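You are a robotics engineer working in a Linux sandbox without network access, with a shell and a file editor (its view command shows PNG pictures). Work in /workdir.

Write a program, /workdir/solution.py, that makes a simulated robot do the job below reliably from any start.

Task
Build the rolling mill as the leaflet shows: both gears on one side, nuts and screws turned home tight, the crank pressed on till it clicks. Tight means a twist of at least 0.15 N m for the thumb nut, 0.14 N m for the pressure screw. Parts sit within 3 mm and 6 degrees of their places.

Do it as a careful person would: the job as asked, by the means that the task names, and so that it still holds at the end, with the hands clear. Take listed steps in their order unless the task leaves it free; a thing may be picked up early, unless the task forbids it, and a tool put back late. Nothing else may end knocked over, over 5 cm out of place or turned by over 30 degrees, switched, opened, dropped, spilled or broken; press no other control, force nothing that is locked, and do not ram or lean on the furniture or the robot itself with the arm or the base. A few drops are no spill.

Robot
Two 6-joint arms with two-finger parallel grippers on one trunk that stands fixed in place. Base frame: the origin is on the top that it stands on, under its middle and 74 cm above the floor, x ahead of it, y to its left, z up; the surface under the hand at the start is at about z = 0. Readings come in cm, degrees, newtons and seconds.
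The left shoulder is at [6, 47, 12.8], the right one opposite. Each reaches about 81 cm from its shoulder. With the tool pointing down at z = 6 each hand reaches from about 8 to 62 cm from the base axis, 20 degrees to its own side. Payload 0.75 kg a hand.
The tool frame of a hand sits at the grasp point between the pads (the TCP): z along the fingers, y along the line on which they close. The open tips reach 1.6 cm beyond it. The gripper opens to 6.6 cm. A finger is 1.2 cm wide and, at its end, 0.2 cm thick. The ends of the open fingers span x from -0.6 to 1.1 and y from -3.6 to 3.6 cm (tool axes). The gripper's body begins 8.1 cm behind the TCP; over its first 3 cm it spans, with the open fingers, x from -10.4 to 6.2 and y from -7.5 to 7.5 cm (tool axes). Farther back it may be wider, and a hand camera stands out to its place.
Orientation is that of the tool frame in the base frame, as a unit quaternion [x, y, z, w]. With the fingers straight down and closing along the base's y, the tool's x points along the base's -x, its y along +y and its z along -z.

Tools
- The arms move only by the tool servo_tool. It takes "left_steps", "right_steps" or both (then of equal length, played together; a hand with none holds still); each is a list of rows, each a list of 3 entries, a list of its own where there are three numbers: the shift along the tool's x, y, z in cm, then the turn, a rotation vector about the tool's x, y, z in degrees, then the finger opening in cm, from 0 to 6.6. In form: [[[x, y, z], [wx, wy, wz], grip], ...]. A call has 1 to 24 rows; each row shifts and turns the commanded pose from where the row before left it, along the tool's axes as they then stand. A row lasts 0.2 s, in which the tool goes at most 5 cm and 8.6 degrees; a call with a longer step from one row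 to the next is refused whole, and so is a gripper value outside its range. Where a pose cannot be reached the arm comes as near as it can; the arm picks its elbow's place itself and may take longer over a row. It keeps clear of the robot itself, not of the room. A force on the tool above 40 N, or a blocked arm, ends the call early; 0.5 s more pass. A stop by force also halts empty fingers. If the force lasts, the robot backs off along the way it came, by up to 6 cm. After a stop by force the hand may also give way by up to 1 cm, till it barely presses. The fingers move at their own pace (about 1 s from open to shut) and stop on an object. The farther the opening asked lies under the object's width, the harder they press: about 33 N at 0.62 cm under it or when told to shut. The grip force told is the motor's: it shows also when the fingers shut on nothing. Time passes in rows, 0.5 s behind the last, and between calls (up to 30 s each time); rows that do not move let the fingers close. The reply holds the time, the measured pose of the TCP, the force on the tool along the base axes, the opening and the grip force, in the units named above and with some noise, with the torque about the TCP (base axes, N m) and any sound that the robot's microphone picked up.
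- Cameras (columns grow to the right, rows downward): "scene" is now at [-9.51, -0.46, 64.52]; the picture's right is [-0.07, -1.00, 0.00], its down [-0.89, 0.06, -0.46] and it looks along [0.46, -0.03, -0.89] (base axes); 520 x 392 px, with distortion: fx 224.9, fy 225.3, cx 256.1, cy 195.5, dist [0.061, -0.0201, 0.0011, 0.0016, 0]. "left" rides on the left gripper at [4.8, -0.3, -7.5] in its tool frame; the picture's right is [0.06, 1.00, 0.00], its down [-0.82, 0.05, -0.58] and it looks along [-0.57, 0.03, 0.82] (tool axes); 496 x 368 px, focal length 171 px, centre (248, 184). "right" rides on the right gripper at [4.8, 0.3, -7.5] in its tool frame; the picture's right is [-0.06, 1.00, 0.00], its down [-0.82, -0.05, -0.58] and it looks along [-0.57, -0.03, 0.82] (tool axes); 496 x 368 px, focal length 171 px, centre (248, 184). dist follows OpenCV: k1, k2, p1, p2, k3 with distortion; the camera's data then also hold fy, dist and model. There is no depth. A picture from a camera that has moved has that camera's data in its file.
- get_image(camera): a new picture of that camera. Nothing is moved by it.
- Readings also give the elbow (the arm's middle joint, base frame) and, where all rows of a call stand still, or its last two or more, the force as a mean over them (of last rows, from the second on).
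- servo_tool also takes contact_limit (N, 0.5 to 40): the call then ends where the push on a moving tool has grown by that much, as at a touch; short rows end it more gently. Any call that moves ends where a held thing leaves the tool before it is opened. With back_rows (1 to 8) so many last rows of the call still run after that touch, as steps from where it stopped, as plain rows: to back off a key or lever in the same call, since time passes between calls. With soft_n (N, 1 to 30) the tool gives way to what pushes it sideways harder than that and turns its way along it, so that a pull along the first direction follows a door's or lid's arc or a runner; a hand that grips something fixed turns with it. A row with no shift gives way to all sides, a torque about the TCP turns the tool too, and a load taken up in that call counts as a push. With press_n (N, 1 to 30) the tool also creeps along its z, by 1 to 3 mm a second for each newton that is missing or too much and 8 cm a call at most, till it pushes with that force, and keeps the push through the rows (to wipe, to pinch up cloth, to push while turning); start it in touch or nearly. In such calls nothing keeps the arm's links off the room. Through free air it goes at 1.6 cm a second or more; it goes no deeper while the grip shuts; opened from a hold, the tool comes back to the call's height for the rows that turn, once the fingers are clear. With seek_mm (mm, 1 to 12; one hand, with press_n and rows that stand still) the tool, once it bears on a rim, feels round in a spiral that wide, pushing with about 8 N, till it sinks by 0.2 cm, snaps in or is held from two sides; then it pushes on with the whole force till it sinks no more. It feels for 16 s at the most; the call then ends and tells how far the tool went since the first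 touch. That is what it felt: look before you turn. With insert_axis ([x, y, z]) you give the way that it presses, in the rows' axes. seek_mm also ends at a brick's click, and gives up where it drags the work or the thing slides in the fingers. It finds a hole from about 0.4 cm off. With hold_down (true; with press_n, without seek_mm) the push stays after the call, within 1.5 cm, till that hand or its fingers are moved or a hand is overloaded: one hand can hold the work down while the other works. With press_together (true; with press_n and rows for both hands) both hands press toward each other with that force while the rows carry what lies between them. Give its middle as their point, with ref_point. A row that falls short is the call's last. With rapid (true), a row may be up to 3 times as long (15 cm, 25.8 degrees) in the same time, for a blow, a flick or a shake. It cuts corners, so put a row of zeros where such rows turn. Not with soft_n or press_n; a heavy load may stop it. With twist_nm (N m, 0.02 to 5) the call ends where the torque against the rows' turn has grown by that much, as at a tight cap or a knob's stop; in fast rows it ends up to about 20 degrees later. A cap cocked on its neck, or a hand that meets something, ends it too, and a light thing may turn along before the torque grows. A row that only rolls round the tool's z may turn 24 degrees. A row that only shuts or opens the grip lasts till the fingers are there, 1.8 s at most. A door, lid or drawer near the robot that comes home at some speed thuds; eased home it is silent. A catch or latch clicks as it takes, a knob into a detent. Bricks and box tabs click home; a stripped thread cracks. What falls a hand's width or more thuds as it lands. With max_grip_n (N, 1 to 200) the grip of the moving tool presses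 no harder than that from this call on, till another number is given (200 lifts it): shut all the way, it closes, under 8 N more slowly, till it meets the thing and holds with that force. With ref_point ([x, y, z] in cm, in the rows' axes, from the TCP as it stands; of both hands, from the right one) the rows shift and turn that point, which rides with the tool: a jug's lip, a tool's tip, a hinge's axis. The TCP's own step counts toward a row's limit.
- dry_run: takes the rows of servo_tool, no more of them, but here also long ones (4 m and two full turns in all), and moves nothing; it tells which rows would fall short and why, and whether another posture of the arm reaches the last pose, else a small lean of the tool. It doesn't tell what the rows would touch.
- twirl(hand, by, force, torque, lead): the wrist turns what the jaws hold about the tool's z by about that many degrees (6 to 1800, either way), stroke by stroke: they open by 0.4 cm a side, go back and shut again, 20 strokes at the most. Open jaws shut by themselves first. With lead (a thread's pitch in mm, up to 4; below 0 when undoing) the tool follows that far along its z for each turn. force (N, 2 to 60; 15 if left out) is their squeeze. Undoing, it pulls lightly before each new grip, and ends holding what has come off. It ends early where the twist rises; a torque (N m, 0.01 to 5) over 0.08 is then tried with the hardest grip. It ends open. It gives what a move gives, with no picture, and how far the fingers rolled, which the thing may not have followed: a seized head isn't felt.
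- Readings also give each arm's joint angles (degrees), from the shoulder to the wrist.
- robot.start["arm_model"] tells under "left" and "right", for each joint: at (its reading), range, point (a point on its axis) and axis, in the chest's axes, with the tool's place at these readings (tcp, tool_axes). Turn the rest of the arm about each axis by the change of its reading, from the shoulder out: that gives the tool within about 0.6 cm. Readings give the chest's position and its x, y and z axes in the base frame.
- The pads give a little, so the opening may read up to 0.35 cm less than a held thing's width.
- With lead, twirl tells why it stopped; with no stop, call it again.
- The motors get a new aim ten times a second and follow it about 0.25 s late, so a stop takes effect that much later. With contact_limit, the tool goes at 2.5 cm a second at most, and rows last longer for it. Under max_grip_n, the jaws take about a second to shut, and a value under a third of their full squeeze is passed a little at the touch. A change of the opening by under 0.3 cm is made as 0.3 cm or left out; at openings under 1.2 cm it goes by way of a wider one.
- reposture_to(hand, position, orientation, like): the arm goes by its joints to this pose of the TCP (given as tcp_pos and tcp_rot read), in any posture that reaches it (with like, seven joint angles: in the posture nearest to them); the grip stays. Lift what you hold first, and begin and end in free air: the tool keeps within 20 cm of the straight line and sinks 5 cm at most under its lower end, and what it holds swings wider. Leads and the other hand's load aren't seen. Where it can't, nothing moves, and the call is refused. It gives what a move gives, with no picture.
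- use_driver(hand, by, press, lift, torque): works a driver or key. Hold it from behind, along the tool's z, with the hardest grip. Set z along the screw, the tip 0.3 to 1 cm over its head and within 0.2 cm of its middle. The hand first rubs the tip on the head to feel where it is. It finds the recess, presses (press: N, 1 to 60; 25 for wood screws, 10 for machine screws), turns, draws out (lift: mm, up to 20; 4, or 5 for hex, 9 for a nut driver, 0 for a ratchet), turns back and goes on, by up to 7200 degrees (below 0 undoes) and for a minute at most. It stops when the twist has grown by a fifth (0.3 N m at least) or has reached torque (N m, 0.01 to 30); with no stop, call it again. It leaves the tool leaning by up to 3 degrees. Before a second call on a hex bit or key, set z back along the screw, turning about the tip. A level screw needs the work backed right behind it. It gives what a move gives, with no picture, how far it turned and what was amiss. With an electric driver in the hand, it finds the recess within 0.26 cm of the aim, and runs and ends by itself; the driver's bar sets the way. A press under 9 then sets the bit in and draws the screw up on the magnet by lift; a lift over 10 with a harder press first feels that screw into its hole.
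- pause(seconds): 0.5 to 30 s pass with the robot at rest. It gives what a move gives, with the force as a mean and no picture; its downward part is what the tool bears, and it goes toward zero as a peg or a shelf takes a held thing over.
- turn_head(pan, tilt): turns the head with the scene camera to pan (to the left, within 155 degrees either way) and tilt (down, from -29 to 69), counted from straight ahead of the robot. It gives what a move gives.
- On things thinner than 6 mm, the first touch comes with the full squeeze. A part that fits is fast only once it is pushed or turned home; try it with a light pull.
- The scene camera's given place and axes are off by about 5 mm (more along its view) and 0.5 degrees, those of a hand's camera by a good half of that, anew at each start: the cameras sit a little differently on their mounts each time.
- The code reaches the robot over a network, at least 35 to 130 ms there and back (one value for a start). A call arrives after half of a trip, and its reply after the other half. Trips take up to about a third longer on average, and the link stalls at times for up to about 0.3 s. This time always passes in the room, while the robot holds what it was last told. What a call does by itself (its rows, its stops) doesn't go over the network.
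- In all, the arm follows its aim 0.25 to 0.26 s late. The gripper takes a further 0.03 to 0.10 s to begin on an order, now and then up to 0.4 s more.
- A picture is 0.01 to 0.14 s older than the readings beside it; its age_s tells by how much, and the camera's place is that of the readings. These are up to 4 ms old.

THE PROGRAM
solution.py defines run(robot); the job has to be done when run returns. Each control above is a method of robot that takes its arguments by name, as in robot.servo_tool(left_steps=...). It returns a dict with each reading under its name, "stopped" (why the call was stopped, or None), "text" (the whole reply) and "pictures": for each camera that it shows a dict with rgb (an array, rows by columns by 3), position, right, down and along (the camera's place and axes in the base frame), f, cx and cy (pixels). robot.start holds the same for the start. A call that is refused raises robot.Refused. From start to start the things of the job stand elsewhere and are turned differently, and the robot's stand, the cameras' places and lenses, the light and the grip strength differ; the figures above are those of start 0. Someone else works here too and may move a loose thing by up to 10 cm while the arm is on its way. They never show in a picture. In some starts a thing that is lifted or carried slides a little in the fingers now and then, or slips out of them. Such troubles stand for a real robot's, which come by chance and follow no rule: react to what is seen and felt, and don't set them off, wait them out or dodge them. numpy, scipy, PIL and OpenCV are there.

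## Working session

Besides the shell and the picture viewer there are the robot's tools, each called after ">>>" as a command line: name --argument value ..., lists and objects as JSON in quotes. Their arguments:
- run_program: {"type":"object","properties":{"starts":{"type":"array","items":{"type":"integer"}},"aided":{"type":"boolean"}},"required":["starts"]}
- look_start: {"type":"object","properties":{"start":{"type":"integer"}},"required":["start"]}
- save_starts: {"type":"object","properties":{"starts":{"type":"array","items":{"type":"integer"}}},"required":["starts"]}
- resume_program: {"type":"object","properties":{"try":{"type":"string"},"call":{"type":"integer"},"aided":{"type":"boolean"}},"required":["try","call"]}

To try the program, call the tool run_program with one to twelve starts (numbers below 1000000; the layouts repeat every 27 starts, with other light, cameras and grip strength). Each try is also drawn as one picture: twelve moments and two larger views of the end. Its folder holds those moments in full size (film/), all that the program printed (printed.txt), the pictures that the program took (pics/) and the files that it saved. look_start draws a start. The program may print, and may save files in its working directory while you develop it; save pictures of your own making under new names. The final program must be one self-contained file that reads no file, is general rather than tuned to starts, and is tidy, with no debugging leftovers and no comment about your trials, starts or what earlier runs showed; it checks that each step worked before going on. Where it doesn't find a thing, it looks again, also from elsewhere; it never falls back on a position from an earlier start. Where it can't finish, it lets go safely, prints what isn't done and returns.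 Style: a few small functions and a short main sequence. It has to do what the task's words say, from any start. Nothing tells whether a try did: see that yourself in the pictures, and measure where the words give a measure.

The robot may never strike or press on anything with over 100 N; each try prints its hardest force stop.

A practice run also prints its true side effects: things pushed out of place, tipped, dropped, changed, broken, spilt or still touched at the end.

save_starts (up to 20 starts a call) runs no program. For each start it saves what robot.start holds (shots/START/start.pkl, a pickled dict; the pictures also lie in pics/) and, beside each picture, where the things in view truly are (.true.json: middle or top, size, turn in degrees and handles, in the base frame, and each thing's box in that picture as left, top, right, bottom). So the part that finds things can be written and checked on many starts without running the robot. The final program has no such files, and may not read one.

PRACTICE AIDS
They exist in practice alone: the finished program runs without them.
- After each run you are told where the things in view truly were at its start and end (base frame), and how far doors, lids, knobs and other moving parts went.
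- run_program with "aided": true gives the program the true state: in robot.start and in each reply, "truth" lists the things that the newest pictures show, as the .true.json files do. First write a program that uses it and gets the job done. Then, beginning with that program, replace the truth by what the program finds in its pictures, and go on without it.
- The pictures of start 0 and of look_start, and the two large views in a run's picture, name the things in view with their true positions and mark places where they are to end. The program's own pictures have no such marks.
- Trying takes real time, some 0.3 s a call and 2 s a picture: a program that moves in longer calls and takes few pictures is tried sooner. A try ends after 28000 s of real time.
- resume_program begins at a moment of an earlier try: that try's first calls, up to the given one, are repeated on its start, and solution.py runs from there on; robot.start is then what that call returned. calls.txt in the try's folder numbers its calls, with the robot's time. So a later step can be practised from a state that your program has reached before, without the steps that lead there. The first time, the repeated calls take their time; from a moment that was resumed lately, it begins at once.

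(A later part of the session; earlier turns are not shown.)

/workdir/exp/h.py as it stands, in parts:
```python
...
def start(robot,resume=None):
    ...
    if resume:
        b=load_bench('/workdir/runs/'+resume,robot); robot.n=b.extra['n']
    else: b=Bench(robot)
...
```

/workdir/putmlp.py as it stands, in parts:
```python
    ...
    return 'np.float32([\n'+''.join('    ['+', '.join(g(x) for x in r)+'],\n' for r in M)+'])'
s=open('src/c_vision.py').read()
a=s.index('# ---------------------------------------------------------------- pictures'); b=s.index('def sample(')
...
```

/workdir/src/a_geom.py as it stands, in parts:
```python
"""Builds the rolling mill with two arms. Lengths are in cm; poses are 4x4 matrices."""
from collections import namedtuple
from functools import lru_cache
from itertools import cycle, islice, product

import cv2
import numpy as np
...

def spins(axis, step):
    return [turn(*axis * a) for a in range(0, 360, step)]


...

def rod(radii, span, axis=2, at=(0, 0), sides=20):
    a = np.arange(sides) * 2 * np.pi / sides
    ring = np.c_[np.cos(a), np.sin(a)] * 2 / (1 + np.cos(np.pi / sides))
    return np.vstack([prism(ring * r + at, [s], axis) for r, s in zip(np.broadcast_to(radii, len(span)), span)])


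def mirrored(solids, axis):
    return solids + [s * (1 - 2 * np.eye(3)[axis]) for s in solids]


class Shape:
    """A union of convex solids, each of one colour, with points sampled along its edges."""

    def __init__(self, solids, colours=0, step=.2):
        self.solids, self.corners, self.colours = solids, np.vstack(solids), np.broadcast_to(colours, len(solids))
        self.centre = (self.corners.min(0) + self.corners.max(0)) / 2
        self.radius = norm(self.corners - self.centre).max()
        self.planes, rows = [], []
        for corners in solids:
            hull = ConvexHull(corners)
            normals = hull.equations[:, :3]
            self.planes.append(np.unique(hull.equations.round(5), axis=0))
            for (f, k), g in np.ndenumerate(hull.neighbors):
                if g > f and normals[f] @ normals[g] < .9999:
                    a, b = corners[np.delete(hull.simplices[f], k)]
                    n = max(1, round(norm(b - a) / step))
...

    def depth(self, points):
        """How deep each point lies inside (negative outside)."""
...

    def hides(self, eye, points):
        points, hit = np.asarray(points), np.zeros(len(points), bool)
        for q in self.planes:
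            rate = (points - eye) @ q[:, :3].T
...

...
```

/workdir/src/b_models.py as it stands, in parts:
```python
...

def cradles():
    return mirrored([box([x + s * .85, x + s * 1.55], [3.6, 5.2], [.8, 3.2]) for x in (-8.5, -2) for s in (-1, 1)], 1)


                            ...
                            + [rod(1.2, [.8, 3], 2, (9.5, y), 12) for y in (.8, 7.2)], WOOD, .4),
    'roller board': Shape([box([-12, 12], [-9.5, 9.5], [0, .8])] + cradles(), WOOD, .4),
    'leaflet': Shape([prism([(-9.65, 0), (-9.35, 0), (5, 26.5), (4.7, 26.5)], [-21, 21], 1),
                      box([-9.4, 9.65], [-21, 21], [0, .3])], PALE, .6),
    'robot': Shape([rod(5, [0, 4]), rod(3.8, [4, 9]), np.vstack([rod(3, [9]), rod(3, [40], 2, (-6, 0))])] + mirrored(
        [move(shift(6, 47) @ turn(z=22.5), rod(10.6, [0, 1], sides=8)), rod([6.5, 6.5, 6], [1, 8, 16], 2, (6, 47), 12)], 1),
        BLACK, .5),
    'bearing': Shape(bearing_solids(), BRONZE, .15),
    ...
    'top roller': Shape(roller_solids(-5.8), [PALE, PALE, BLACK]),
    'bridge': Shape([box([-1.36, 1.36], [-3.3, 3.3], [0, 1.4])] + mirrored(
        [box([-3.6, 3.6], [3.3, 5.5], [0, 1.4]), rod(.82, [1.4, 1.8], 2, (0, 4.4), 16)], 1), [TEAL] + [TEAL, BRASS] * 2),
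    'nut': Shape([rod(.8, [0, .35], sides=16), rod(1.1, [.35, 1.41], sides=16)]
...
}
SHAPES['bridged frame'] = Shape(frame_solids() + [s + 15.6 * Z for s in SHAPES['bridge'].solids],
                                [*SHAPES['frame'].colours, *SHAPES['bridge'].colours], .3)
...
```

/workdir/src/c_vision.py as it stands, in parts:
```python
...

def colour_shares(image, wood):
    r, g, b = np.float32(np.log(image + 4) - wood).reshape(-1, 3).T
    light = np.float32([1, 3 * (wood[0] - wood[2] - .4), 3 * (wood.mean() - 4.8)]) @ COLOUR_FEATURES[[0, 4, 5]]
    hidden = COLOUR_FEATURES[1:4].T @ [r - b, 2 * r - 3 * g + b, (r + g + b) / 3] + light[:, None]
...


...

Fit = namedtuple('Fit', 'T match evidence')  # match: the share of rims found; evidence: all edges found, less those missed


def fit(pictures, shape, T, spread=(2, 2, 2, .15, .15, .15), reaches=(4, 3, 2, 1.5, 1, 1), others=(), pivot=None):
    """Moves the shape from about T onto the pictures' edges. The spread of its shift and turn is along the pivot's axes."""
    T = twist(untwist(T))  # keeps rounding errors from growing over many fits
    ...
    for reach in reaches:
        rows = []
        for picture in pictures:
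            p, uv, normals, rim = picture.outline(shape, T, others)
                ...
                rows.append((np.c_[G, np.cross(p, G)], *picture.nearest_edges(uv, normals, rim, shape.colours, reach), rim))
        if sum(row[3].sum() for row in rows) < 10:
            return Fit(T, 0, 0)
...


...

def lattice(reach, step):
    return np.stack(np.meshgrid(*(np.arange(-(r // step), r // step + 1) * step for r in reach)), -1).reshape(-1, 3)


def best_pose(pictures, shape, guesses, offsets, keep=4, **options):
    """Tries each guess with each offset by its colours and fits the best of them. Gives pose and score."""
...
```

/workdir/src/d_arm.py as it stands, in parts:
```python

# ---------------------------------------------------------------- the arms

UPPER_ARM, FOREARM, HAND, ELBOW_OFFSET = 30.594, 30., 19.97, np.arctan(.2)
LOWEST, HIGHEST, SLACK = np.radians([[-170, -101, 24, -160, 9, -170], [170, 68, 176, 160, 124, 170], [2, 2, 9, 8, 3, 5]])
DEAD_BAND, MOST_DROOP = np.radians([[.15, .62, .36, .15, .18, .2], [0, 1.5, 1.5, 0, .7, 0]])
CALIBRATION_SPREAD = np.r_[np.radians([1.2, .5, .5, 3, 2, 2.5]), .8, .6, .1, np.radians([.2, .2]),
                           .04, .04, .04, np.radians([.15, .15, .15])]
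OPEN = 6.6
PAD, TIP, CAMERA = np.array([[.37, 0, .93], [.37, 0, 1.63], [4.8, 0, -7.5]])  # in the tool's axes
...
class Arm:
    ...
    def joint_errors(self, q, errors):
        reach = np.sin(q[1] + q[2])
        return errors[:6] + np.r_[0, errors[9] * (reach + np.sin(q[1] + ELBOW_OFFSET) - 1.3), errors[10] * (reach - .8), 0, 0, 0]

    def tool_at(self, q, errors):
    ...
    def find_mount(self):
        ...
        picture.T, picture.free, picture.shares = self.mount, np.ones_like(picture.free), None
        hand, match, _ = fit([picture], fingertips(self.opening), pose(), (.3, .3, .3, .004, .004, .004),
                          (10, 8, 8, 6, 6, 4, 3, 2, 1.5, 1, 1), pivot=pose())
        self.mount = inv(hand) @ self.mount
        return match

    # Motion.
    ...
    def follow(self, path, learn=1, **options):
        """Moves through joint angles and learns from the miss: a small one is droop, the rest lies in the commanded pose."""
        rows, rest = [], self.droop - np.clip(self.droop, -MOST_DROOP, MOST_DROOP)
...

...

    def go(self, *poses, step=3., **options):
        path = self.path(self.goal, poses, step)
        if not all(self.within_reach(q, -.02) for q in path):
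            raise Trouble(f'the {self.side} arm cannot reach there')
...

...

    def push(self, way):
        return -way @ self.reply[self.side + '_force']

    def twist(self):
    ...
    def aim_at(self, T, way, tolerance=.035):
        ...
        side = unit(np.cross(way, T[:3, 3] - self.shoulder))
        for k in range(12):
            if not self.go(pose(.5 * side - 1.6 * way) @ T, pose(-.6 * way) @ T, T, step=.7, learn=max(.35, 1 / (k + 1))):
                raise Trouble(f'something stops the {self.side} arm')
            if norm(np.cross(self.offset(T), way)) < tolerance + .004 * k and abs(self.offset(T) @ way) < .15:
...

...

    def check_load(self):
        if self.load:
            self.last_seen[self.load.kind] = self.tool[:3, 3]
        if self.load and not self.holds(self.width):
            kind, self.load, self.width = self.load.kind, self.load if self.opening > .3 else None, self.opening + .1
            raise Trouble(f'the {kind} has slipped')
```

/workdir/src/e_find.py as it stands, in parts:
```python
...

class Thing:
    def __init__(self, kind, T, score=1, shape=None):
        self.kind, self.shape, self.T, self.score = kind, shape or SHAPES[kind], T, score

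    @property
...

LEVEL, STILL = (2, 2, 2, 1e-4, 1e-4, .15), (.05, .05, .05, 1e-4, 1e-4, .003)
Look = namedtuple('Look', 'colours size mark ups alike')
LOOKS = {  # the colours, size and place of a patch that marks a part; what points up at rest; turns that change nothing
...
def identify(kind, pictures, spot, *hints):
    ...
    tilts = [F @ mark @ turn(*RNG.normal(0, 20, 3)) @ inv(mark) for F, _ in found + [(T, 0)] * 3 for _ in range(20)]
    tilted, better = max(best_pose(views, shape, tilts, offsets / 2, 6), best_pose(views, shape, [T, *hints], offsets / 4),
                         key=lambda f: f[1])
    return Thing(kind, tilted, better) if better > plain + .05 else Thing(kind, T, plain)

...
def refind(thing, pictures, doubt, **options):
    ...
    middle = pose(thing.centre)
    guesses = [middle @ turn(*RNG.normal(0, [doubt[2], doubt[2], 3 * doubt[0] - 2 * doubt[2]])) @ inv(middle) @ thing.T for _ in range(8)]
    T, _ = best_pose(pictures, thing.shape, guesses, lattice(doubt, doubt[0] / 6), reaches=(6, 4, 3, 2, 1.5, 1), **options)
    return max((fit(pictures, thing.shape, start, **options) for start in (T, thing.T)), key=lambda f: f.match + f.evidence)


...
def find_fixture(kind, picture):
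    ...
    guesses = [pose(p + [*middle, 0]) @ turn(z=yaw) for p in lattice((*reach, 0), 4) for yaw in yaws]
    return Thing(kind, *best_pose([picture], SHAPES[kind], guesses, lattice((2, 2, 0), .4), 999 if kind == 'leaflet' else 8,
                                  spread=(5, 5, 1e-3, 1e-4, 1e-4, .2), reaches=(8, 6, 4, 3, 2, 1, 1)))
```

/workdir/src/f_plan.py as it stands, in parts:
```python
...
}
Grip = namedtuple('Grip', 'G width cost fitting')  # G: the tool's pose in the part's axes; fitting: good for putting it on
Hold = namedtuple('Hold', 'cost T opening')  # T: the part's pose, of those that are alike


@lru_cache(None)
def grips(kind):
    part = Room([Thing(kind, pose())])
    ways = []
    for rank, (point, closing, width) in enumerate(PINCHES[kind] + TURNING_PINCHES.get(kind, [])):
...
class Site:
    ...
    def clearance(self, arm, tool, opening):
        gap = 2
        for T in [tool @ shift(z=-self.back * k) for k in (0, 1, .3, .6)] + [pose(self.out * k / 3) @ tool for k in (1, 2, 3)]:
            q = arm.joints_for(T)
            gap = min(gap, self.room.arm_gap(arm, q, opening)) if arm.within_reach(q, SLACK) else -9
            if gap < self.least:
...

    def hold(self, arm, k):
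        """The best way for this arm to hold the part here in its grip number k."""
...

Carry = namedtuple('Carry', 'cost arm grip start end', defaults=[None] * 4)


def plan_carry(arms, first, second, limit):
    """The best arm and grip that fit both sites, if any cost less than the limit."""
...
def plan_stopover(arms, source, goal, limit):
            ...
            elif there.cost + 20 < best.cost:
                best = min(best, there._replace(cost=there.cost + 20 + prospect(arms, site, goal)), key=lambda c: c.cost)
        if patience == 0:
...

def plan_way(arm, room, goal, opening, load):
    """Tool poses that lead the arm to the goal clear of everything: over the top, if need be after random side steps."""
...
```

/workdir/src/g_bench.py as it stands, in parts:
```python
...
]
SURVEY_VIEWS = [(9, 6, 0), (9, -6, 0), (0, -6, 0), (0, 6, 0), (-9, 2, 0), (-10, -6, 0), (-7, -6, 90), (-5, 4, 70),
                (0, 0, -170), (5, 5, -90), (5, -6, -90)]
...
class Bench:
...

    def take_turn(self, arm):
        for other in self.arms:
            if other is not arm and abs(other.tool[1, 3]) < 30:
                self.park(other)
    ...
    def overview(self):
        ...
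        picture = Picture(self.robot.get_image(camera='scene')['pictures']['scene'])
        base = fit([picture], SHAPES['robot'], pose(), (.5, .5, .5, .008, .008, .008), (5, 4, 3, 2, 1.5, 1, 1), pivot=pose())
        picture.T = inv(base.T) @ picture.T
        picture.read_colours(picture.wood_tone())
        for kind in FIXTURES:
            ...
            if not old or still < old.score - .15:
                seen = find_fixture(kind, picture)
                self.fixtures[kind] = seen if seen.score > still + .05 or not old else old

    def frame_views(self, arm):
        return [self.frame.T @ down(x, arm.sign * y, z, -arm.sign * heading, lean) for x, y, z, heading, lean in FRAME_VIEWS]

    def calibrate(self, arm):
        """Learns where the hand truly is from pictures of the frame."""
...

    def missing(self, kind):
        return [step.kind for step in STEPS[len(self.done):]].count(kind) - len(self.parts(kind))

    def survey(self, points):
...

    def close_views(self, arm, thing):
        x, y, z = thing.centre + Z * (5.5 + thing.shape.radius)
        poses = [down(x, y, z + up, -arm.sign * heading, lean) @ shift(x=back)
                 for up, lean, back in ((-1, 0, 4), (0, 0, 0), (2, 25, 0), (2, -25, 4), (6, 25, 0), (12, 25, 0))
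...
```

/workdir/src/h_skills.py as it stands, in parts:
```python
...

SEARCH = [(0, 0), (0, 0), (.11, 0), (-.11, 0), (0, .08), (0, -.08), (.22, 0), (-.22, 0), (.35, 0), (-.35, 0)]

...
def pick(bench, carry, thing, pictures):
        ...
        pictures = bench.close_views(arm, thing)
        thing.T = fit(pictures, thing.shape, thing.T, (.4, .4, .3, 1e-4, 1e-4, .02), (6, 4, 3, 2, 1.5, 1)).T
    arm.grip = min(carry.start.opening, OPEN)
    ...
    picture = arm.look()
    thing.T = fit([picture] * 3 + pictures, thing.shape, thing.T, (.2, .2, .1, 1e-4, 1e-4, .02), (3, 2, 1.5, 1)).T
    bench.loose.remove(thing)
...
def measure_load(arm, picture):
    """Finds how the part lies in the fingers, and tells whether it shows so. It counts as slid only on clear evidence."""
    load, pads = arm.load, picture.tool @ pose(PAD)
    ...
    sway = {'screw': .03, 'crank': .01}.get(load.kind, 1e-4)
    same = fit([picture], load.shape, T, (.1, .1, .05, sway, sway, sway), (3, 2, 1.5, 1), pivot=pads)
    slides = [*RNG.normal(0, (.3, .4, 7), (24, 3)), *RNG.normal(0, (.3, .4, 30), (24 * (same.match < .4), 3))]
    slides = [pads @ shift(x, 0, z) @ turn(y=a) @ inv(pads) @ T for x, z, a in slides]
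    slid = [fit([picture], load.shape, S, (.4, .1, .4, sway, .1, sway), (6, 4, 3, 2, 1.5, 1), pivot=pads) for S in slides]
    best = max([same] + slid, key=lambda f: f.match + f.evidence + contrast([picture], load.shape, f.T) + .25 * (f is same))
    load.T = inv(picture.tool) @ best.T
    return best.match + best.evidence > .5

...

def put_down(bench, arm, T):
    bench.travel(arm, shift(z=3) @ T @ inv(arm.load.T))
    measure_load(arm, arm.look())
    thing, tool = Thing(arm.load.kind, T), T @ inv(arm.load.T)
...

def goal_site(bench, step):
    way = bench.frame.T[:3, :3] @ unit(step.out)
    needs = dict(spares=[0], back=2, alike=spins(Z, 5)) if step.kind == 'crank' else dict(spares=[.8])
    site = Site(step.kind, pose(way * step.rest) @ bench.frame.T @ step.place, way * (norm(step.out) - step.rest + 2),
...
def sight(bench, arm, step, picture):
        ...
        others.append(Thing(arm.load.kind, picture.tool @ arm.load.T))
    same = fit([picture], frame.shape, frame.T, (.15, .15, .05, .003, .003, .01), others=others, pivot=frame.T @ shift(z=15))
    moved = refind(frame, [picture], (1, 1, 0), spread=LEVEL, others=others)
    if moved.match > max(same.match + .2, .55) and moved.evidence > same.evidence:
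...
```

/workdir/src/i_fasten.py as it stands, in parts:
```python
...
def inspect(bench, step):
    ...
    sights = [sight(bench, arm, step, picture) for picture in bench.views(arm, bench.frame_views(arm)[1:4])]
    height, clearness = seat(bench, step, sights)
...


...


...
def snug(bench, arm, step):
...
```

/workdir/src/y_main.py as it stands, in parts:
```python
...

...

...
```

```bash
cd /workdir; cp -r src old/src_050; cat > ed.py <<'EOF'
from sub import sub
f='src/a_geom.py'
sub(f,'''"""Builds the rolling mill with two arms. Lengths are in cm; poses are 4x4 matrices."""''',
'''"""Builds the rolling mill with two arms.

Models of the parts are fitted to the cameras' pictures. Each part is picked up, measured in the fingers, led into the
frame and looked at there before the next one follows. Lengths are in cm; poses are 4x4 matrices.
"""''')
sub(f,'''def spins(axis, step):
''','''def spins(axis, step):
    """The turns about an axis, every so many degrees."""
''')
sub(f,'''def rod(radii, span, axis=2, at=(0, 0), sides=20):
''','''def rod(radii, span, axis=2, at=(0, 0), sides=20):
    """The corners of a round solid that has these radii at these places along an axis."""
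''')
sub(f,'''def mirrored(solids, axis):
    return solids + [s * (1 - 2 * np.eye(3)[axis]) for s in solids]
''','''def mirrored(solids, axis):
    return solids + [s * (1 - 2 * np.eye(3)[axis]) for s in solids]


def lattice(reach, step):
    """Points so far apart that reach so far from zero along each axis."""
    return np.stack(np.meshgrid(*(np.arange(-(r // step), r // step + 1) * step for r in reach)), -1).reshape(-1, 3)


def edge_samples(corners, step):
    """Points along a convex solid's edges, each with the edge's direction and the normals of its two faces."""
    hull = ConvexHull(corners)
    normals = hull.equations[:, :3]
    for (f, k), g in np.ndenumerate(hull.neighbors):
        if g > f and normals[f] @ normals[g] < .9999:
            a, b = corners[np.delete(hull.simplices[f], k)]
            n = max(1, round(norm(b - a) / step))
            yield from ([a + (i + .5) / n * (b - a), unit(b - a), normals[f], normals[g]] for i in range(n))
''')
s=open('/workdir/'+f).read()
a=s.index("        self.planes, rows = [], []"); b=s.index("    def depth(self, points):")
s=s[:a]+'''        self.planes = [np.unique(ConvexHull(corners).equations.round(5), axis=0) for corners in solids]
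        self.edges = self.unburied(np.array([edge for corners in solids for edge in edge_samples(corners, step)]))
        self.skin = np.vstack([self.corners, self.edges[:, 0]])
        self.girth = len(self.seen_from(self.centre + [20, 30, 60])[0])

    def unburied(self, edges):
        """The edge samples that are neither inside another solid nor on a flush seam."""
        p, _, n1, n2 = edges.transpose(1, 0, 2)
        cos = (n1 * n2).sum(1)[:, None]
        d1, d2 = .02 * unit(cos * n1 - n2), .02 * unit(cos * n2 - n1)
        c1, c2, e1, e2 = (self.depth(p + d) > 0 for d in (d1 + n1 / 200, d2 + n2 / 200, n1 / 40 - d1, n2 / 40 - d2))
        return edges[(~c1 & ~c2) | (~c1 & e1) | (~c2 & e2)]

'''+s[b:]
open('/workdir/'+f,'w').write(s)
sub(f,'''    def hides(self, eye, points):
''','''    def hides(self, eye, points):
        """For each point, whether the shape is in the way from the eye to it."""
''')

f='src/b_models.py'
sub(f,'''def cradles():
    return mirrored([box([x + s * .85, x + s * 1.55], [3.6, 5.2], [.8, 3.2]) for x in (-8.5, -2) for s in (-1, 1)], 1)
''','''def roller_board_solids():
    cradles = [box([x + s * .85, x + s * 1.55], [3.6, 5.2], [.8, 3.2]) for x in (-8.5, -2) for s in (-1, 1)]
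    return [box([-12, 12], [-9.5, 9.5], [0, .8])] + mirrored(cradles, 1)


def robot_solids():
    trunk = [rod(5, [0, 4]), rod(3.8, [4, 9]), np.vstack([rod(3, [9]), rod(3, [40], 2, (-6, 0))])]
    plate = move(shift(6, 47) @ turn(z=22.5), rod(10.6, [0, 1], sides=8))
    return trunk + mirrored([plate, rod([6.5, 6.5, 6], [1, 8, 16], 2, (6, 47), 12)], 1)


def bridge_solids():
    end = [box([-3.6, 3.6], [3.3, 5.5], [0, 1.4]), rod(.82, [1.4, 1.8], 2, (0, 4.4), 16)]
    return [box([-1.36, 1.36], [-3.3, 3.3], [0, 1.4])] + mirrored(end, 1)
''')
sub(f,"Shape([box([-12, 12], [-9.5, 9.5], [0, .8])] + cradles(), WOOD, .4)","Shape(roller_board_solids(), WOOD, .4)")
sub(f,'''Shape([rod(5, [0, 4]), rod(3.8, [4, 9]), np.vstack([rod(3, [9]), rod(3, [40], 2, (-6, 0))])] + mirrored(
        [move(shift(6, 47) @ turn(z=22.5), rod(10.6, [0, 1], sides=8)), rod([6.5, 6.5, 6], [1, 8, 16], 2, (6, 47), 12)], 1),
        BLACK, .5),''','''Shape(robot_solids(), BLACK, .5),''')
sub(f,'''Shape([box([-1.36, 1.36], [-3.3, 3.3], [0, 1.4])] + mirrored(
        [box([-3.6, 3.6], [3.3, 5.5], [0, 1.4]), rod(.82, [1.4, 1.8], 2, (0, 4.4), 16)], 1), [TEAL] + [TEAL, BRASS] * 2),''','''Shape(bridge_solids(), [TEAL] + [TEAL, BRASS] * 2),''')
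sub(f,"for s in SHAPES['bridge'].solids],","for s in bridge_solids()],")

f='src/c_vision.py'
sub(f,'''def lattice(reach, step):
    return np.stack(np.meshgrid(*(np.arange(-(r // step), r // step + 1) * step for r in reach)), -1).reshape(-1, 3)


''','')
sub(f,'''def colour_shares(image, wood):
''','''def colour_shares(image, wood):
    """One layer for each material: how likely each pixel is to show it."""
''')
sub(f,'''Fit = namedtuple('Fit', 'T match evidence')  # match: the share of rims found; evidence: all edges found, less those missed
''','''Fit = namedtuple('Fit', 'T match evidence')  # match: the share of rims found; evidence: edges found, less those missed


def edge_equations(picture, shape, T, P, reach, others):
    """For each edge point in sight: its move in pixels for a twist about T @ P, its gap, clearness and kind."""
    p, uv, normals, rim = picture.outline(shape, T, others)
    if not len(p):
        return np.zeros((0, 6)), np.zeros(0), np.zeros(0), rim[:0]
    C, p = inv(picture.T) @ T @ P, move(inv(P), p)
    seen = move(C, p)
    a = normals * picture.f / seen[:, 2:]
    G = np.c_[a, -(a * seen[:, :2]).sum(1) / seen[:, 2]] @ C[:3, :3]
    return np.c_[G, np.cross(p, G)], *picture.nearest_edges(uv, normals, rim, shape.colours, reach), rim
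''')
sub(f,'''    """Moves the shape from about T onto the pictures' edges. The spread of its shift and turn is along the pivot's axes."""''',
'''    """Moves the shape from about T onto the pictures' edges. Its shift and turn spread along the pivot's axes."""''')
s=open('/workdir/'+f).read()
a=s.index("        rows = []\n"); b=s.index("        if sum(row[3].sum()")
s=s[:a]+"        rows = [edge_equations(picture, shape, T, P, reach, others) for picture in pictures]\n"+s[b:]
open('/workdir/'+f,'w').write(s)

f='src/d_arm.py'
sub(f,'''LOWEST, HIGHEST, SLACK = np.radians([[-170, -101, 24, -160, 9, -170], [170, 68, 176, 160, 124, 170], [2, 2, 9, 8, 3, 5]])
DEAD_BAND, MOST_DROOP = np.radians([[.15, .62, .36, .15, .18, .2], [0, 1.5, 1.5, 0, .7, 0]])
CALIBRATION_SPREAD = np.r_[np.radians([1.2, .5, .5, 3, 2, 2.5]), .8, .6, .1, np.radians([.2, .2]),
                           .04, .04, .04, np.radians([.15, .15, .15])]
''','''LOWEST, HIGHEST = np.radians([[-170, -101, 24, -160, 9, -170], [170, 68, 176, 160, 124, 170]])
SLACK = np.radians([2, 2, 9, 8, 3, 5])  # how far plans keep from the joints' limits
DEAD_BAND = np.radians([.15, .62, .36, .15, .18, .2])  # how far friction lets each joint trail its command
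MOST_DROOP = np.radians([0, 1.5, 1.5, 0, .7, 0])
CALIBRATION_SPREAD = np.r_[np.radians([1.2, .5, .5, 3, 2, 2.5]),  # the joints' zeros
                           .8, .6, .1, np.radians([.2, .2]),  # the base's place; the sag of shoulder and elbow
                           .04, .04, .04, np.radians([.15, .15, .15])]  # the camera on its mount
''')
sub(f,'''        reach = np.sin(q[1] + q[2])
        return errors[:6] + np.r_[0, errors[9] * (reach + np.sin(q[1] + ELBOW_OFFSET) - 1.3), errors[10] * (reach - .8), 0, 0, 0]
''','''        upper, fore = np.sin(q[1] + ELBOW_OFFSET), np.sin(q[1] + q[2])
        return errors[:6] + np.r_[0, errors[9] * (fore + upper - 1.3), errors[10] * (fore - .8), 0, 0, 0]
''')
sub(f,'''        hand, match, _ = fit([picture], fingertips(self.opening), pose(), (.3, .3, .3, .004, .004, .004),
                          (10, 8, 8, 6, 6, 4, 3, 2, 1.5, 1, 1), pivot=pose())
        self.mount = inv(hand) @ self.mount
        return match
''','''        seen = fit([picture], fingertips(self.opening), pose(), (.3, .3, .3, .004, .004, .004),
                   (10, 8, 8, 6, 6, 4, 3, 2, 1.5, 1, 1), pivot=pose())
        self.mount = inv(seen.T) @ self.mount
''')
sub(f,'''        """Moves through joint angles and learns from the miss: a small one is droop, the rest lies in the commanded pose."""''',
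'''        """Moves through joint angles and learns from the miss: a small one is droop, the rest lies in the command."""''')
sub(f,'''            if not self.go(pose(.5 * side - 1.6 * way) @ T, pose(-.6 * way) @ T, T, step=.7, learn=max(.35, 1 / (k + 1))):
''','''            if not self.go(*run_up, T, step=.7, learn=max(.35, 1 / (k + 1))):
''')
sub(f,'''        for k in range(12):
''','''        run_up = pose(.5 * side - 1.6 * way) @ T, pose(-.6 * way) @ T
        for k in range(12):
''')
sub(f,'''    def go(self, *poses, step=3., **options):
''','''    def go(self, *poses, step=3., **options):
        """Moves straight through these true tool poses. Tells whether it got there."""
''')
sub(f,'''    def push(self, way):
''','''    def push(self, way):
        """The force with which the tool presses along a direction."""
''')
sub(f,'''    def check_load(self):
        if self.load:
            self.last_seen[self.load.kind] = self.tool[:3, 3]
        if self.load and not self.holds(self.width):
            kind, self.load, self.width = self.load.kind, self.load if self.opening > .3 else None, self.opening + .1
            raise Trouble(f'the {kind} has slipped')''','''    def check_load(self):
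        """Notes where the load is. The opening tells if it has shifted or fallen out."""
        load = self.load
        if load:
            self.last_seen[load.kind] = self.tool[:3, 3]
        if load and not self.holds(self.width):
            self.load, self.width = load if self.opening > .3 else None, self.opening + .1
            raise Trouble(f'the {load.kind} has slipped')''')
sub(f,"\n# ---------------------------------------------------------------- the arms","\n\n# ---------------------------------------------------------------- the arms")

f='src/e_find.py'
sub(f,'''class Thing:
''','''class Thing:
    """A shape at the pose T. The score tells how well the pictures bear that out."""

''')
sub(f,'''LEVEL, STILL = (2, 2, 2, 1e-4, 1e-4, .15), (.05, .05, .05, 1e-4, 1e-4, .003)
''','''LEVEL, STILL = (2, 2, 2, 1e-4, 1e-4, .15), (.05, .05, .05, 1e-4, 1e-4, .003)  # spreads for fits
''')
sub(f,'''    tilted, better = max(best_pose(views, shape, tilts, offsets / 2, 6), best_pose(views, shape, [T, *hints], offsets / 4),
                         key=lambda f: f[1])
''','''    tilted, better = max(best_pose(views, shape, tilts, offsets / 2, 6),
                         best_pose(views, shape, [T, *hints], offsets / 4), key=lambda f: f[1])
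''')
sub(f,'''    guesses = [middle @ turn(*RNG.normal(0, [doubt[2], doubt[2], 3 * doubt[0] - 2 * doubt[2]])) @ inv(middle) @ thing.T for _ in range(8)]
    T, _ = best_pose(pictures, thing.shape, guesses, lattice(doubt, doubt[0] / 6), reaches=(6, 4, 3, 2, 1.5, 1), **options)
    return max((fit(pictures, thing.shape, start, **options) for start in (T, thing.T)), key=lambda f: f.match + f.evidence)
''','''    turns = RNG.normal(0, [doubt[2], doubt[2], 3 * doubt[0] - 2 * doubt[2]], (8, 3))
    guesses = [middle @ turn(*degrees) @ inv(middle) @ thing.T for degrees in turns]
    T, _ = best_pose(pictures, thing.shape, guesses, lattice(doubt, doubt[0] / 6), reaches=WIDE, **options)
    fits = [fit(pictures, thing.shape, start, **options) for start in (T, thing.T)]
    return max(fits, key=lambda f: f.match + f.evidence)
''')
sub(f,'''    return Thing(kind, *best_pose([picture], SHAPES[kind], guesses, lattice((2, 2, 0), .4), 999 if kind == 'leaflet' else 8,
                                  spread=(5, 5, 1e-3, 1e-4, 1e-4, .2), reaches=(8, 6, 4, 3, 2, 1, 1)))
''','''    keep = len(guesses) if kind == 'leaflet' else 8  # its colour alone does not tell paper from a wall
    return Thing(kind, *best_pose([picture], SHAPES[kind], guesses, lattice((2, 2, 0), .4), keep,
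                                  spread=(5, 5, 1e-3, 1e-4, 1e-4, .2), reaches=(8, 6, 4, 3, 2, 1, 1)))
''')
sub(f,'''Look = namedtuple(''','''WIDE, NARROW = (6, 4, 3, 2, 1.5, 1), (3, 2, 1.5, 1)  # how far a fit looks for edges in each round, in pixels
Look = namedtuple(''')

f='src/f_plan.py'
sub(f,'''Grip = namedtuple('Grip', 'G width cost fitting')  # G: the tool's pose in the part's axes; fitting: good for putting it on''',
'''Grip = namedtuple('Grip', 'G width cost fitting')  # G: the tool in the part's axes; fitting: good for putting it on''')
sub(f,'''def grips(kind):
''','''def grips(kind):
    """All ways to hold a kind of part. Those in which the hand's camera sees it well cost less."""
''')
sub(f,'''        gap = 2
        for T in [tool @ shift(z=-self.back * k) for k in (0, 1, .3, .6)] + [pose(self.out * k / 3) @ tool for k in (1, 2, 3)]:
''','''        """The narrowest gap on the hand's way to this pose and on the way out."""
        gap, way_in = 2, [tool @ shift(z=-self.back * k) for k in (0, 1, .3, .6)]
        for T in way_in + [pose(self.out * k / 3) @ tool for k in (1, 2, 3)]:
''')
s=open('/workdir/'+f).read()
a=s.index("    def hold(self, arm, k):"); b=s.index("Carry = namedtuple(")
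s=s[:a]+'''    def reachable(self, arm, k):
        """The holds with grip number k that the arm can reach. Joints near their limits add to the cost."""
        usable = self.costs[k] < np.inf
        for T, cost in zip(self.poses[usable], self.costs[k][usable]):
            q = arm.joints_for(pose(self.out) @ T @ grips(self.kind)[k].G)
            if arm.within_reach(q, SLACK):
                strain = 3 * np.exp((SLACK - np.minimum(q - LOWEST, HIGHEST - q)) / .12).sum() + (q[5] / 6) ** 2
                yield Hold(cost + self.care * strain, T, 0)

    def hold(self, arm, k):
        """The best way for this arm to hold the part here with grip number k."""
        if (arm, k) not in self.holds:
            grip, best = grips(self.kind)[k], Hold(np.inf, None, 0)
            for way, (n, spare) in product(sorted(self.reachable(arm, k), key=by_cost), enumerate(self.spares)):
                if way.cost + .3 * n < best.cost - .1:
                    gap = self.clearance(arm, way.T @ grip.G, grip.width + spare)
                    cost = way.cost + .3 * n + 5 * max(.35 - gap, 0) + 25 * max(.05 - gap, 0)
                    if gap >= self.least and cost < best.cost:
                        best = Hold(cost, way.T, grip.width + spare)
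            self.holds[arm, k] = best
        return self.holds[arm, k]


'''+s[b:]
s=s.replace("Carry = namedtuple('Carry', 'cost arm grip start end', defaults=[None] * 4)\n\n\n","")
s=s.replace("# T: the part's pose, of those that are alike\n","# T: the part's pose, of those that are alike\nCarry = namedtuple('Carry', 'cost arm grip start end', defaults=[None] * 4)\nby_cost = attrgetter('cost')\n")
s=s.replace("key=lambda c: c.cost)","key=by_cost)")
a=s.index("def plan_way(")
s=s[:a]+'''def over_the_top(first, last, clear):
    """The poses between two others on the lowest clear way that goes up, across and down, or None."""
    for z in np.arange(min(first[2, 3], last[2, 3]), 36, 3):
        top = [shift(z=z - T[2, 3]) @ T for T in (first, last) if z > T[2, 3] + 1]
        if clear(first, *top, last):
            return top
    return None


def side_step(arm, ways, clear):
    """Adds a way that goes a random step farther than one of these, mostly up and toward the shoulder."""
    for way in [ways[k] for k in RNG.integers(len(ways), size=30)]:
        drift = 2 * Z + 3 * unit(arm.shoulder - way[-1][:3, 3])
        via = pose(RNG.normal(drift, 3)) @ way[-1] @ turn(*RNG.normal(0, 8, 3))
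        if clear(way[-1], via):
            ways.append(way + [via])
            return


def plan_way(arm, room, goal, opening, load):
    """Tool poses that lead the arm to the goal clear of everything. Near its ends the way may be as tight as they."""
    start = arm.tool_at(arm.goal, arm.errors)
    gaps = [room.arm_gap(arm, q, opening, load) for q in (arm.joints_for(start, arm.goal), arm.joints_for(goal))]

    def clear(first, *poses):
        for q in RNG.permutation(arm.path(arm.joints_for(first), poses, 1.2)):
            distances = norm(arm.tool_at(q, arm.errors)[:3, 3] - [start[:3, 3], goal[:3, 3]])
            if room.arm_gap(arm, q, opening, load) < min(margin, *np.maximum(gaps, -1) - .15 + distances / 8):
                return False
        return True

    for margin in (1.3, .8, .4) if gaps[1] > -.3 else ():
        there, back = [[start]], [[goal]]
        for _ in range(12):
            top = over_the_top(there[-1][-1], back[-1][-1], clear)
            if top is not None:
                return there[-1][1:] + top + back[-1][::-1]
            side_step(arm, there, clear)
            side_step(arm, back, clear)
    raise Trouble(f'the {arm.side} arm has no clear way')
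'''
open('/workdir/'+f,'w').write(s)
sub('src/a_geom.py',"from itertools import cycle, islice, product\n","from itertools import cycle, islice, product\nfrom operator import attrgetter\n")

f='src/g_bench.py'
sub(f,'''SURVEY_VIEWS = [''','''# Hand poses for looking: round a point (x, y, heading) and round the frame (x, y, z, heading, lean).
SURVEY_VIEWS = [''')
sub(f,'''    def take_turn(self, arm):
''','''    def take_turn(self, arm):
        """Gets the other arm out of this one's way."""
''')
sub(f,'''        base = fit([picture], SHAPES['robot'], pose(), (.5, .5, .5, .008, .008, .008), (5, 4, 3, 2, 1.5, 1, 1), pivot=pose())
''','''        base = fit([picture], SHAPES['robot'], pose(), (.5, .5, .5, .008, .008, .008), (5, 4, 3, 2, 1.5, 1, 1),
                   pivot=pose())
''')
sub(f,'''                seen = find_fixture(kind, picture)
                self.fixtures[kind] = seen if seen.score > still + .05 or not old else old
''','''                seen = find_fixture(kind, picture)
                if seen.score > max(still + .05, .15):
                    self.fixtures[kind] = seen
                elif not old:
                    raise Trouble(f'the {kind} is not to be seen')
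''')
sub(f,'''        return [self.frame.T @ down(x, arm.sign * y, z, -arm.sign * heading, lean) for x, y, z, heading, lean in FRAME_VIEWS]
''','''        return [self.frame.T @ down(x, arm.sign * y, z, -arm.sign * heading, lean)
                for x, y, z, heading, lean in FRAME_VIEWS]
''')
sub(f,'''    def missing(self, kind):
''','''    def missing(self, kind):
        """How many parts of a kind are still needed and not found."""
''')
sub(f,'''    def close_views(self, arm, thing):
''','''    def close_views(self, arm, thing):
        """Pictures of a part from up to three sides."""
''')

f='src/h_skills.py'
sub(f,'''SEARCH = [''','''# Where to aim beside a place, one after the other, while a part does not go in.
SEARCH = [''')
sub(f,"(.4, .4, .3, 1e-4, 1e-4, .02), (6, 4, 3, 2, 1.5, 1)).T","(.4, .4, .3, 1e-4, 1e-4, .02), WIDE).T")
sub(f,"(.2, .2, .1, 1e-4, 1e-4, .02), (3, 2, 1.5, 1)).T","(.2, .2, .1, 1e-4, 1e-4, .02), NARROW).T")
sub(f,'''    """Finds how the part lies in the fingers, and tells whether it shows so. It counts as slid only on clear evidence."""''',
'''    """Finds how the part lies in the fingers and tells whether it shows so. It has slid only on clear evidence."""''')
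sub(f,"sway, sway, sway), (3, 2, 1.5, 1), pivot=pads)","sway, sway, sway), NARROW, pivot=pads)")
sub(f,"sway, .1, sway), (6, 4, 3, 2, 1.5, 1), pivot=pads)","sway, .1, sway), WIDE, pivot=pads)")
sub(f,'''    best = max([same] + slid, key=lambda f: f.match + f.evidence + contrast([picture], load.shape, f.T) + .25 * (f is same))
''','''    best = max([same] + slid,
               key=lambda f: f.match + f.evidence + contrast([picture], load.shape, f.T) + .25 * (f is same))
''')
sub(f,'''    same = fit([picture], frame.shape, frame.T, (.15, .15, .05, .003, .003, .01), others=others, pivot=frame.T @ shift(z=15))
''','''    top = frame.T @ shift(z=15)
    same = fit([picture], frame.shape, frame.T, (.15, .15, .05, .003, .003, .01), others=others, pivot=top)
''')
sub(f,'''def put_down(bench, arm, T):
''','''def put_down(bench, arm, T):
    """Sets the held part on the table in the pose T."""
''')
sub(f,'''def goal_site(bench, step):
''','''def goal_site(bench, step):
    """The site in the frame where a step's part is let go."""
''')

f='src/i_fasten.py'
sub(f,'''    """One hand presses the crank on while the other backs the gear at the shaft's far end. Tells whether it clicks."""''',
'''    """One hand presses the crank on while the other backs the shaft's far end. Tells whether it clicks."""''')
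sub(f,'''    leads, shaft, rocking = {backer: .6 * way, holder: 0 * way}, bench.frame.T @ shift(z=8.65), cycle([3, 6, 9, 6, 3, 0])
''','''    leads = {backer: .6 * way, holder: 0 * way}  # how far each hand's command lies beyond its pose
    shaft, rocking = bench.frame.T @ shift(z=8.65), cycle([3, 6, 9, 6, 3, 0])
''')
sub(f,'''    height, clearness = seat(bench, step, sights)
''','''    if not sights:
        raise Trouble(f'the {arm.side} hand cannot get a look at the {step.kind}')
    height, clearness = seat(bench, step, sights)
''')
sub(f,'''KNOBS = {'nut': (2.2, 2.35), 'screw': (3., 6.5)}  # the knob's width and the tool's height over the part's place
''','''KNOBS = {'nut': (2.2, 2.35), 'screw': (3., 6.5)}  # the knob's width and the tool's height over the part's place
TIGHT = .25  # N m: the twist that is asked for, plus the wrist's own friction, which shows in the reading
''')
sub(f,"if highest < .35:","if highest < TIGHT + .1:")
sub(f,"max(twists) < .3:","max(twists) < TIGHT + .05:")
sub(f,"max(twists) < .25:","max(twists) < TIGHT:")

f='src/y_main.py'
sub(f,'''def prepare(bench, again):
    clear_hands(bench)
    bench.overview()
''','''def prepare(bench, again):
    """Finds the big things, learns where the hands truly are and finds the parts."""
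    clear_hands(bench)
    bench.overview()
''')
sub(f,'''def assemble(bench, again, number):
''','''def assemble(bench, again, number):
    """Puts a step's part in its place, unless it already sits there, and checks it."""
''')
EOF
python3 ed.py && ./build.sh exp/h.py exp/full.py; awk 'length>120 {print FILENAME": "FNR": "length}' src/[a-z]_*.py; cat src/y_main.py
```

```text
# ---------------------------------------------------------------- the job

def clear_hands(bench):
    """Lays down whatever the hands hold and takes them out of the way."""
    for arm in bench.arms:
        if arm.load:
            set_aside(bench, arm)
        elif arm.grip < arm.opening - .3:
            let_go(arm, arm.opening + 1.2)
    for arm in sorted(bench.arms, key=lambda arm: -arm.tool[2, 3]):
        bench.park(arm)


def prepare(bench, again):
    """Finds the big things, learns where the hands truly are and finds the parts."""
    clear_hands(bench)
    bench.overview()
    for arm in bench.arms:
        bench.calibrate(arm)
    bench.survey([thing.centre for kind, thing in bench.fixtures.items() if 'board' in kind])


def assemble(bench, again, number):
    """Puts a step's part in its place, unless it already sits there, and checks it."""
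    step, before, after = STEPS[number], STEPS[:number], STEPS[:number + 1]
    bench.done = after
    if not (again and inspect(bench, step)):
        bench.done = before
        carry = fetch(bench, step)
        insert(bench, step, carry)
        let_go(carry.arm, carry.arm.width + .8)
        bench.done = after
        if not inspect(bench, step):
            raise Trouble(f'the {step.kind} is not in its place')
    if step.kind in KNOBS:
        screw_home(bench, step)


def fit_crank(bench, again):
    """A loose crank slides off its shaft, so it stays in the hand till it has clicked."""
    if len(bench.done) < len(STEPS):
        carry = fetch(bench, STEPS[-1])
        if not press_home(bench, carry.arm, insert(bench, STEPS[-1], carry)):
            raise Trouble('the crank does not click')
        bench.done = STEPS
        let_go(carry.arm, carry.arm.width + .8, back=2)


def persist(bench, action, *details):
    """Tries something several times. In between, the hands are cleared and the table is looked over anew."""
    for attempt in range(8):
        try:
            if attempt:
                clear_hands(bench)
                bench.overview()
            return action(bench, attempt > 0, *details)
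        except (Trouble, bench.robot.Refused) as trouble:
            print('Hitch:', trouble)
    raise Trouble('too many hitches')
```

```bash
cd /workdir; grep -h "^   ! " runs/0[34]*/log.txt | sed 's/\[[^]]*\]//; s/[0-9.]\+/N/g' | cut -c1-170 | sort | uniq -c | sort -rn | head -30; grep -h -B3 -A8 "snap" runs/048_start25/log.txt | cut -c1-200
```

```text
     62    !  servo_tool stopped in row N (right hand): the torque grew by the amount asked; the commanded pose is now the measured one stopped in row N (right hand): the torque 
     57    !  servo_tool stopped in row N (left hand): the torque grew by the amount asked; the commanded pose is now the measured one stopped in row N (left hand): the torque gr
     34    !  servo_tool stopped in row N (right hand): the force on the tool passed its limit at N N (the readings are from after the stop); the commanded pose is now the measur
     24    !  servo_tool None heard: snap
     14    !  servo_tool stopped in row N (right hand): the held thing left the tool; the commanded pose is now the measured one stopped in row N (right hand): the held thing lef
     11    !  servo_tool None right hand out of reach, approached as far as the arm can: row N (row N: the arm would meet the robot's body; short by N cm and N degrees) | stops s
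      9    !  servo_tool None right hand out of reach, approached as far as the arm can: row N (row N: the arm would meet the robot's body; short by N cm and N degrees)
      4    !  servo_tool stopped in row N (left hand): the torque grew by the amount asked; the commanded pose is now the measured one stops so far: N, the hardest at N N | stopp
      3    !  servo_tool stopped in row N (left hand): the force on the tool changed by as much as was asked; the commanded pose now lies on the row's line, as far along as the t
      3    !  servo_tool None heard: snap | stops so far: N, the hardest at N N
      2    !  servo_tool stopped in row N (right hand): the torque grew by the amount asked; the commanded pose is now the measured one stops so far: N, the hardest at N N | stop
      2    !  servo_tool None right hand out of reach, approached as far as the arm can: row N (row N: the arm is stretched; short by N cm and N degrees)
      1    !  servo_tool stopped in row N (right hand): the held thing left the tool; the commanded pose is now the measured one stops so far: N, the hardest at N N | stopped in 
      1    !  servo_tool stopped in row N (right hand): the force on the tool changed by as much as was asked; the commanded pose now lies on the row's line, as far along as the 
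      1    !  servo_tool stopped in row N (right hand): the arm was blocked (arm near the robot's body); the commanded pose is now the measured one stops so far: N | stopped in r
      1    !  servo_tool stopped in row N (left hand): the held thing left the tool; the commanded pose is now the measured one stopped in row N (left hand): the held thing left 
      1    !  servo_tool stopped in row N (left hand): the held thing left the tool; the commanded pose is now the measured one heard: thud | stopped in row N (left hand): the he
      1    !  servo_tool stopped in row N (left hand): the force on the tool passed its limit at N N (the readings are from after the stop); the commanded pose is now the measure
      1    !  servo_tool None right hand out of reach, approached as far as the arm can: row N (row N: the arm can't take that pose from this posture; short by N cm and N degrees
      1    !  servo_tool None left hand out of reach, approached as far as the arm can: row N (row N: the arm can't take that pose from this posture; short by N cm and N degrees)
     press [1111 t1982 cpu303] right [ 0.03 -6.4   8.62 88.9   8.95 -7.79] [-6.5, -20.0, 1.9] 0.74
     press [1112 t1983 cpu303] right [ 0.04 -6.4   8.62 88.69  9.06 -7.66] [-6.6, -20.6, 0.9] 0.74
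     press [1113 t1984 cpu303] right [ 0.05 -6.35  8.61 88.59  9.45 -7.64] [-7.3, -23.3, 0.6] 0.74
   ! [1114 t1985 cpu303] servo_tool None heard: snap
     press [1114 t1985 cpu303] right [ 0.06 -6.25  8.62 88.49  9.34 -7.51] [-6.4, -23.8, 0.4] 0.74
     press [1115 t1986 cpu303] right [ 0.04 -6.28  8.61 89.03  8.74 -7.62] [1.6, -4.2, 3.1] 0.74
     press [1116 t1986 cpu303] left [0.13 7.67 8.66] [2.0, 2.2, -0.7] 0.0
     press [1117 t1987 cpu303] right [-0.02 -6.35  8.65 90.13  7.92 -7.85] [3.8, 9.6, 0.1] 0.72
     press [1118 t1988 cpu303] left [0.04 8.02 8.95] [2.1, -5.1, -0.3] 0.0
     press [1119 t1990 cpu303] left [ 0.08 10.5   8.98] [2.0, -5.4, -1.4] 0.0
   let go [1119 t1990 cpu303] [ 0.03 -6.41  8.63 90.09  7.98 -7.63] [3.8, 9.6, 0.1]
     press [1121 t1992 cpu303] right [ 4.11 -7.83  9.23] [-2.4, -3.0, -1.4] 1.54
```

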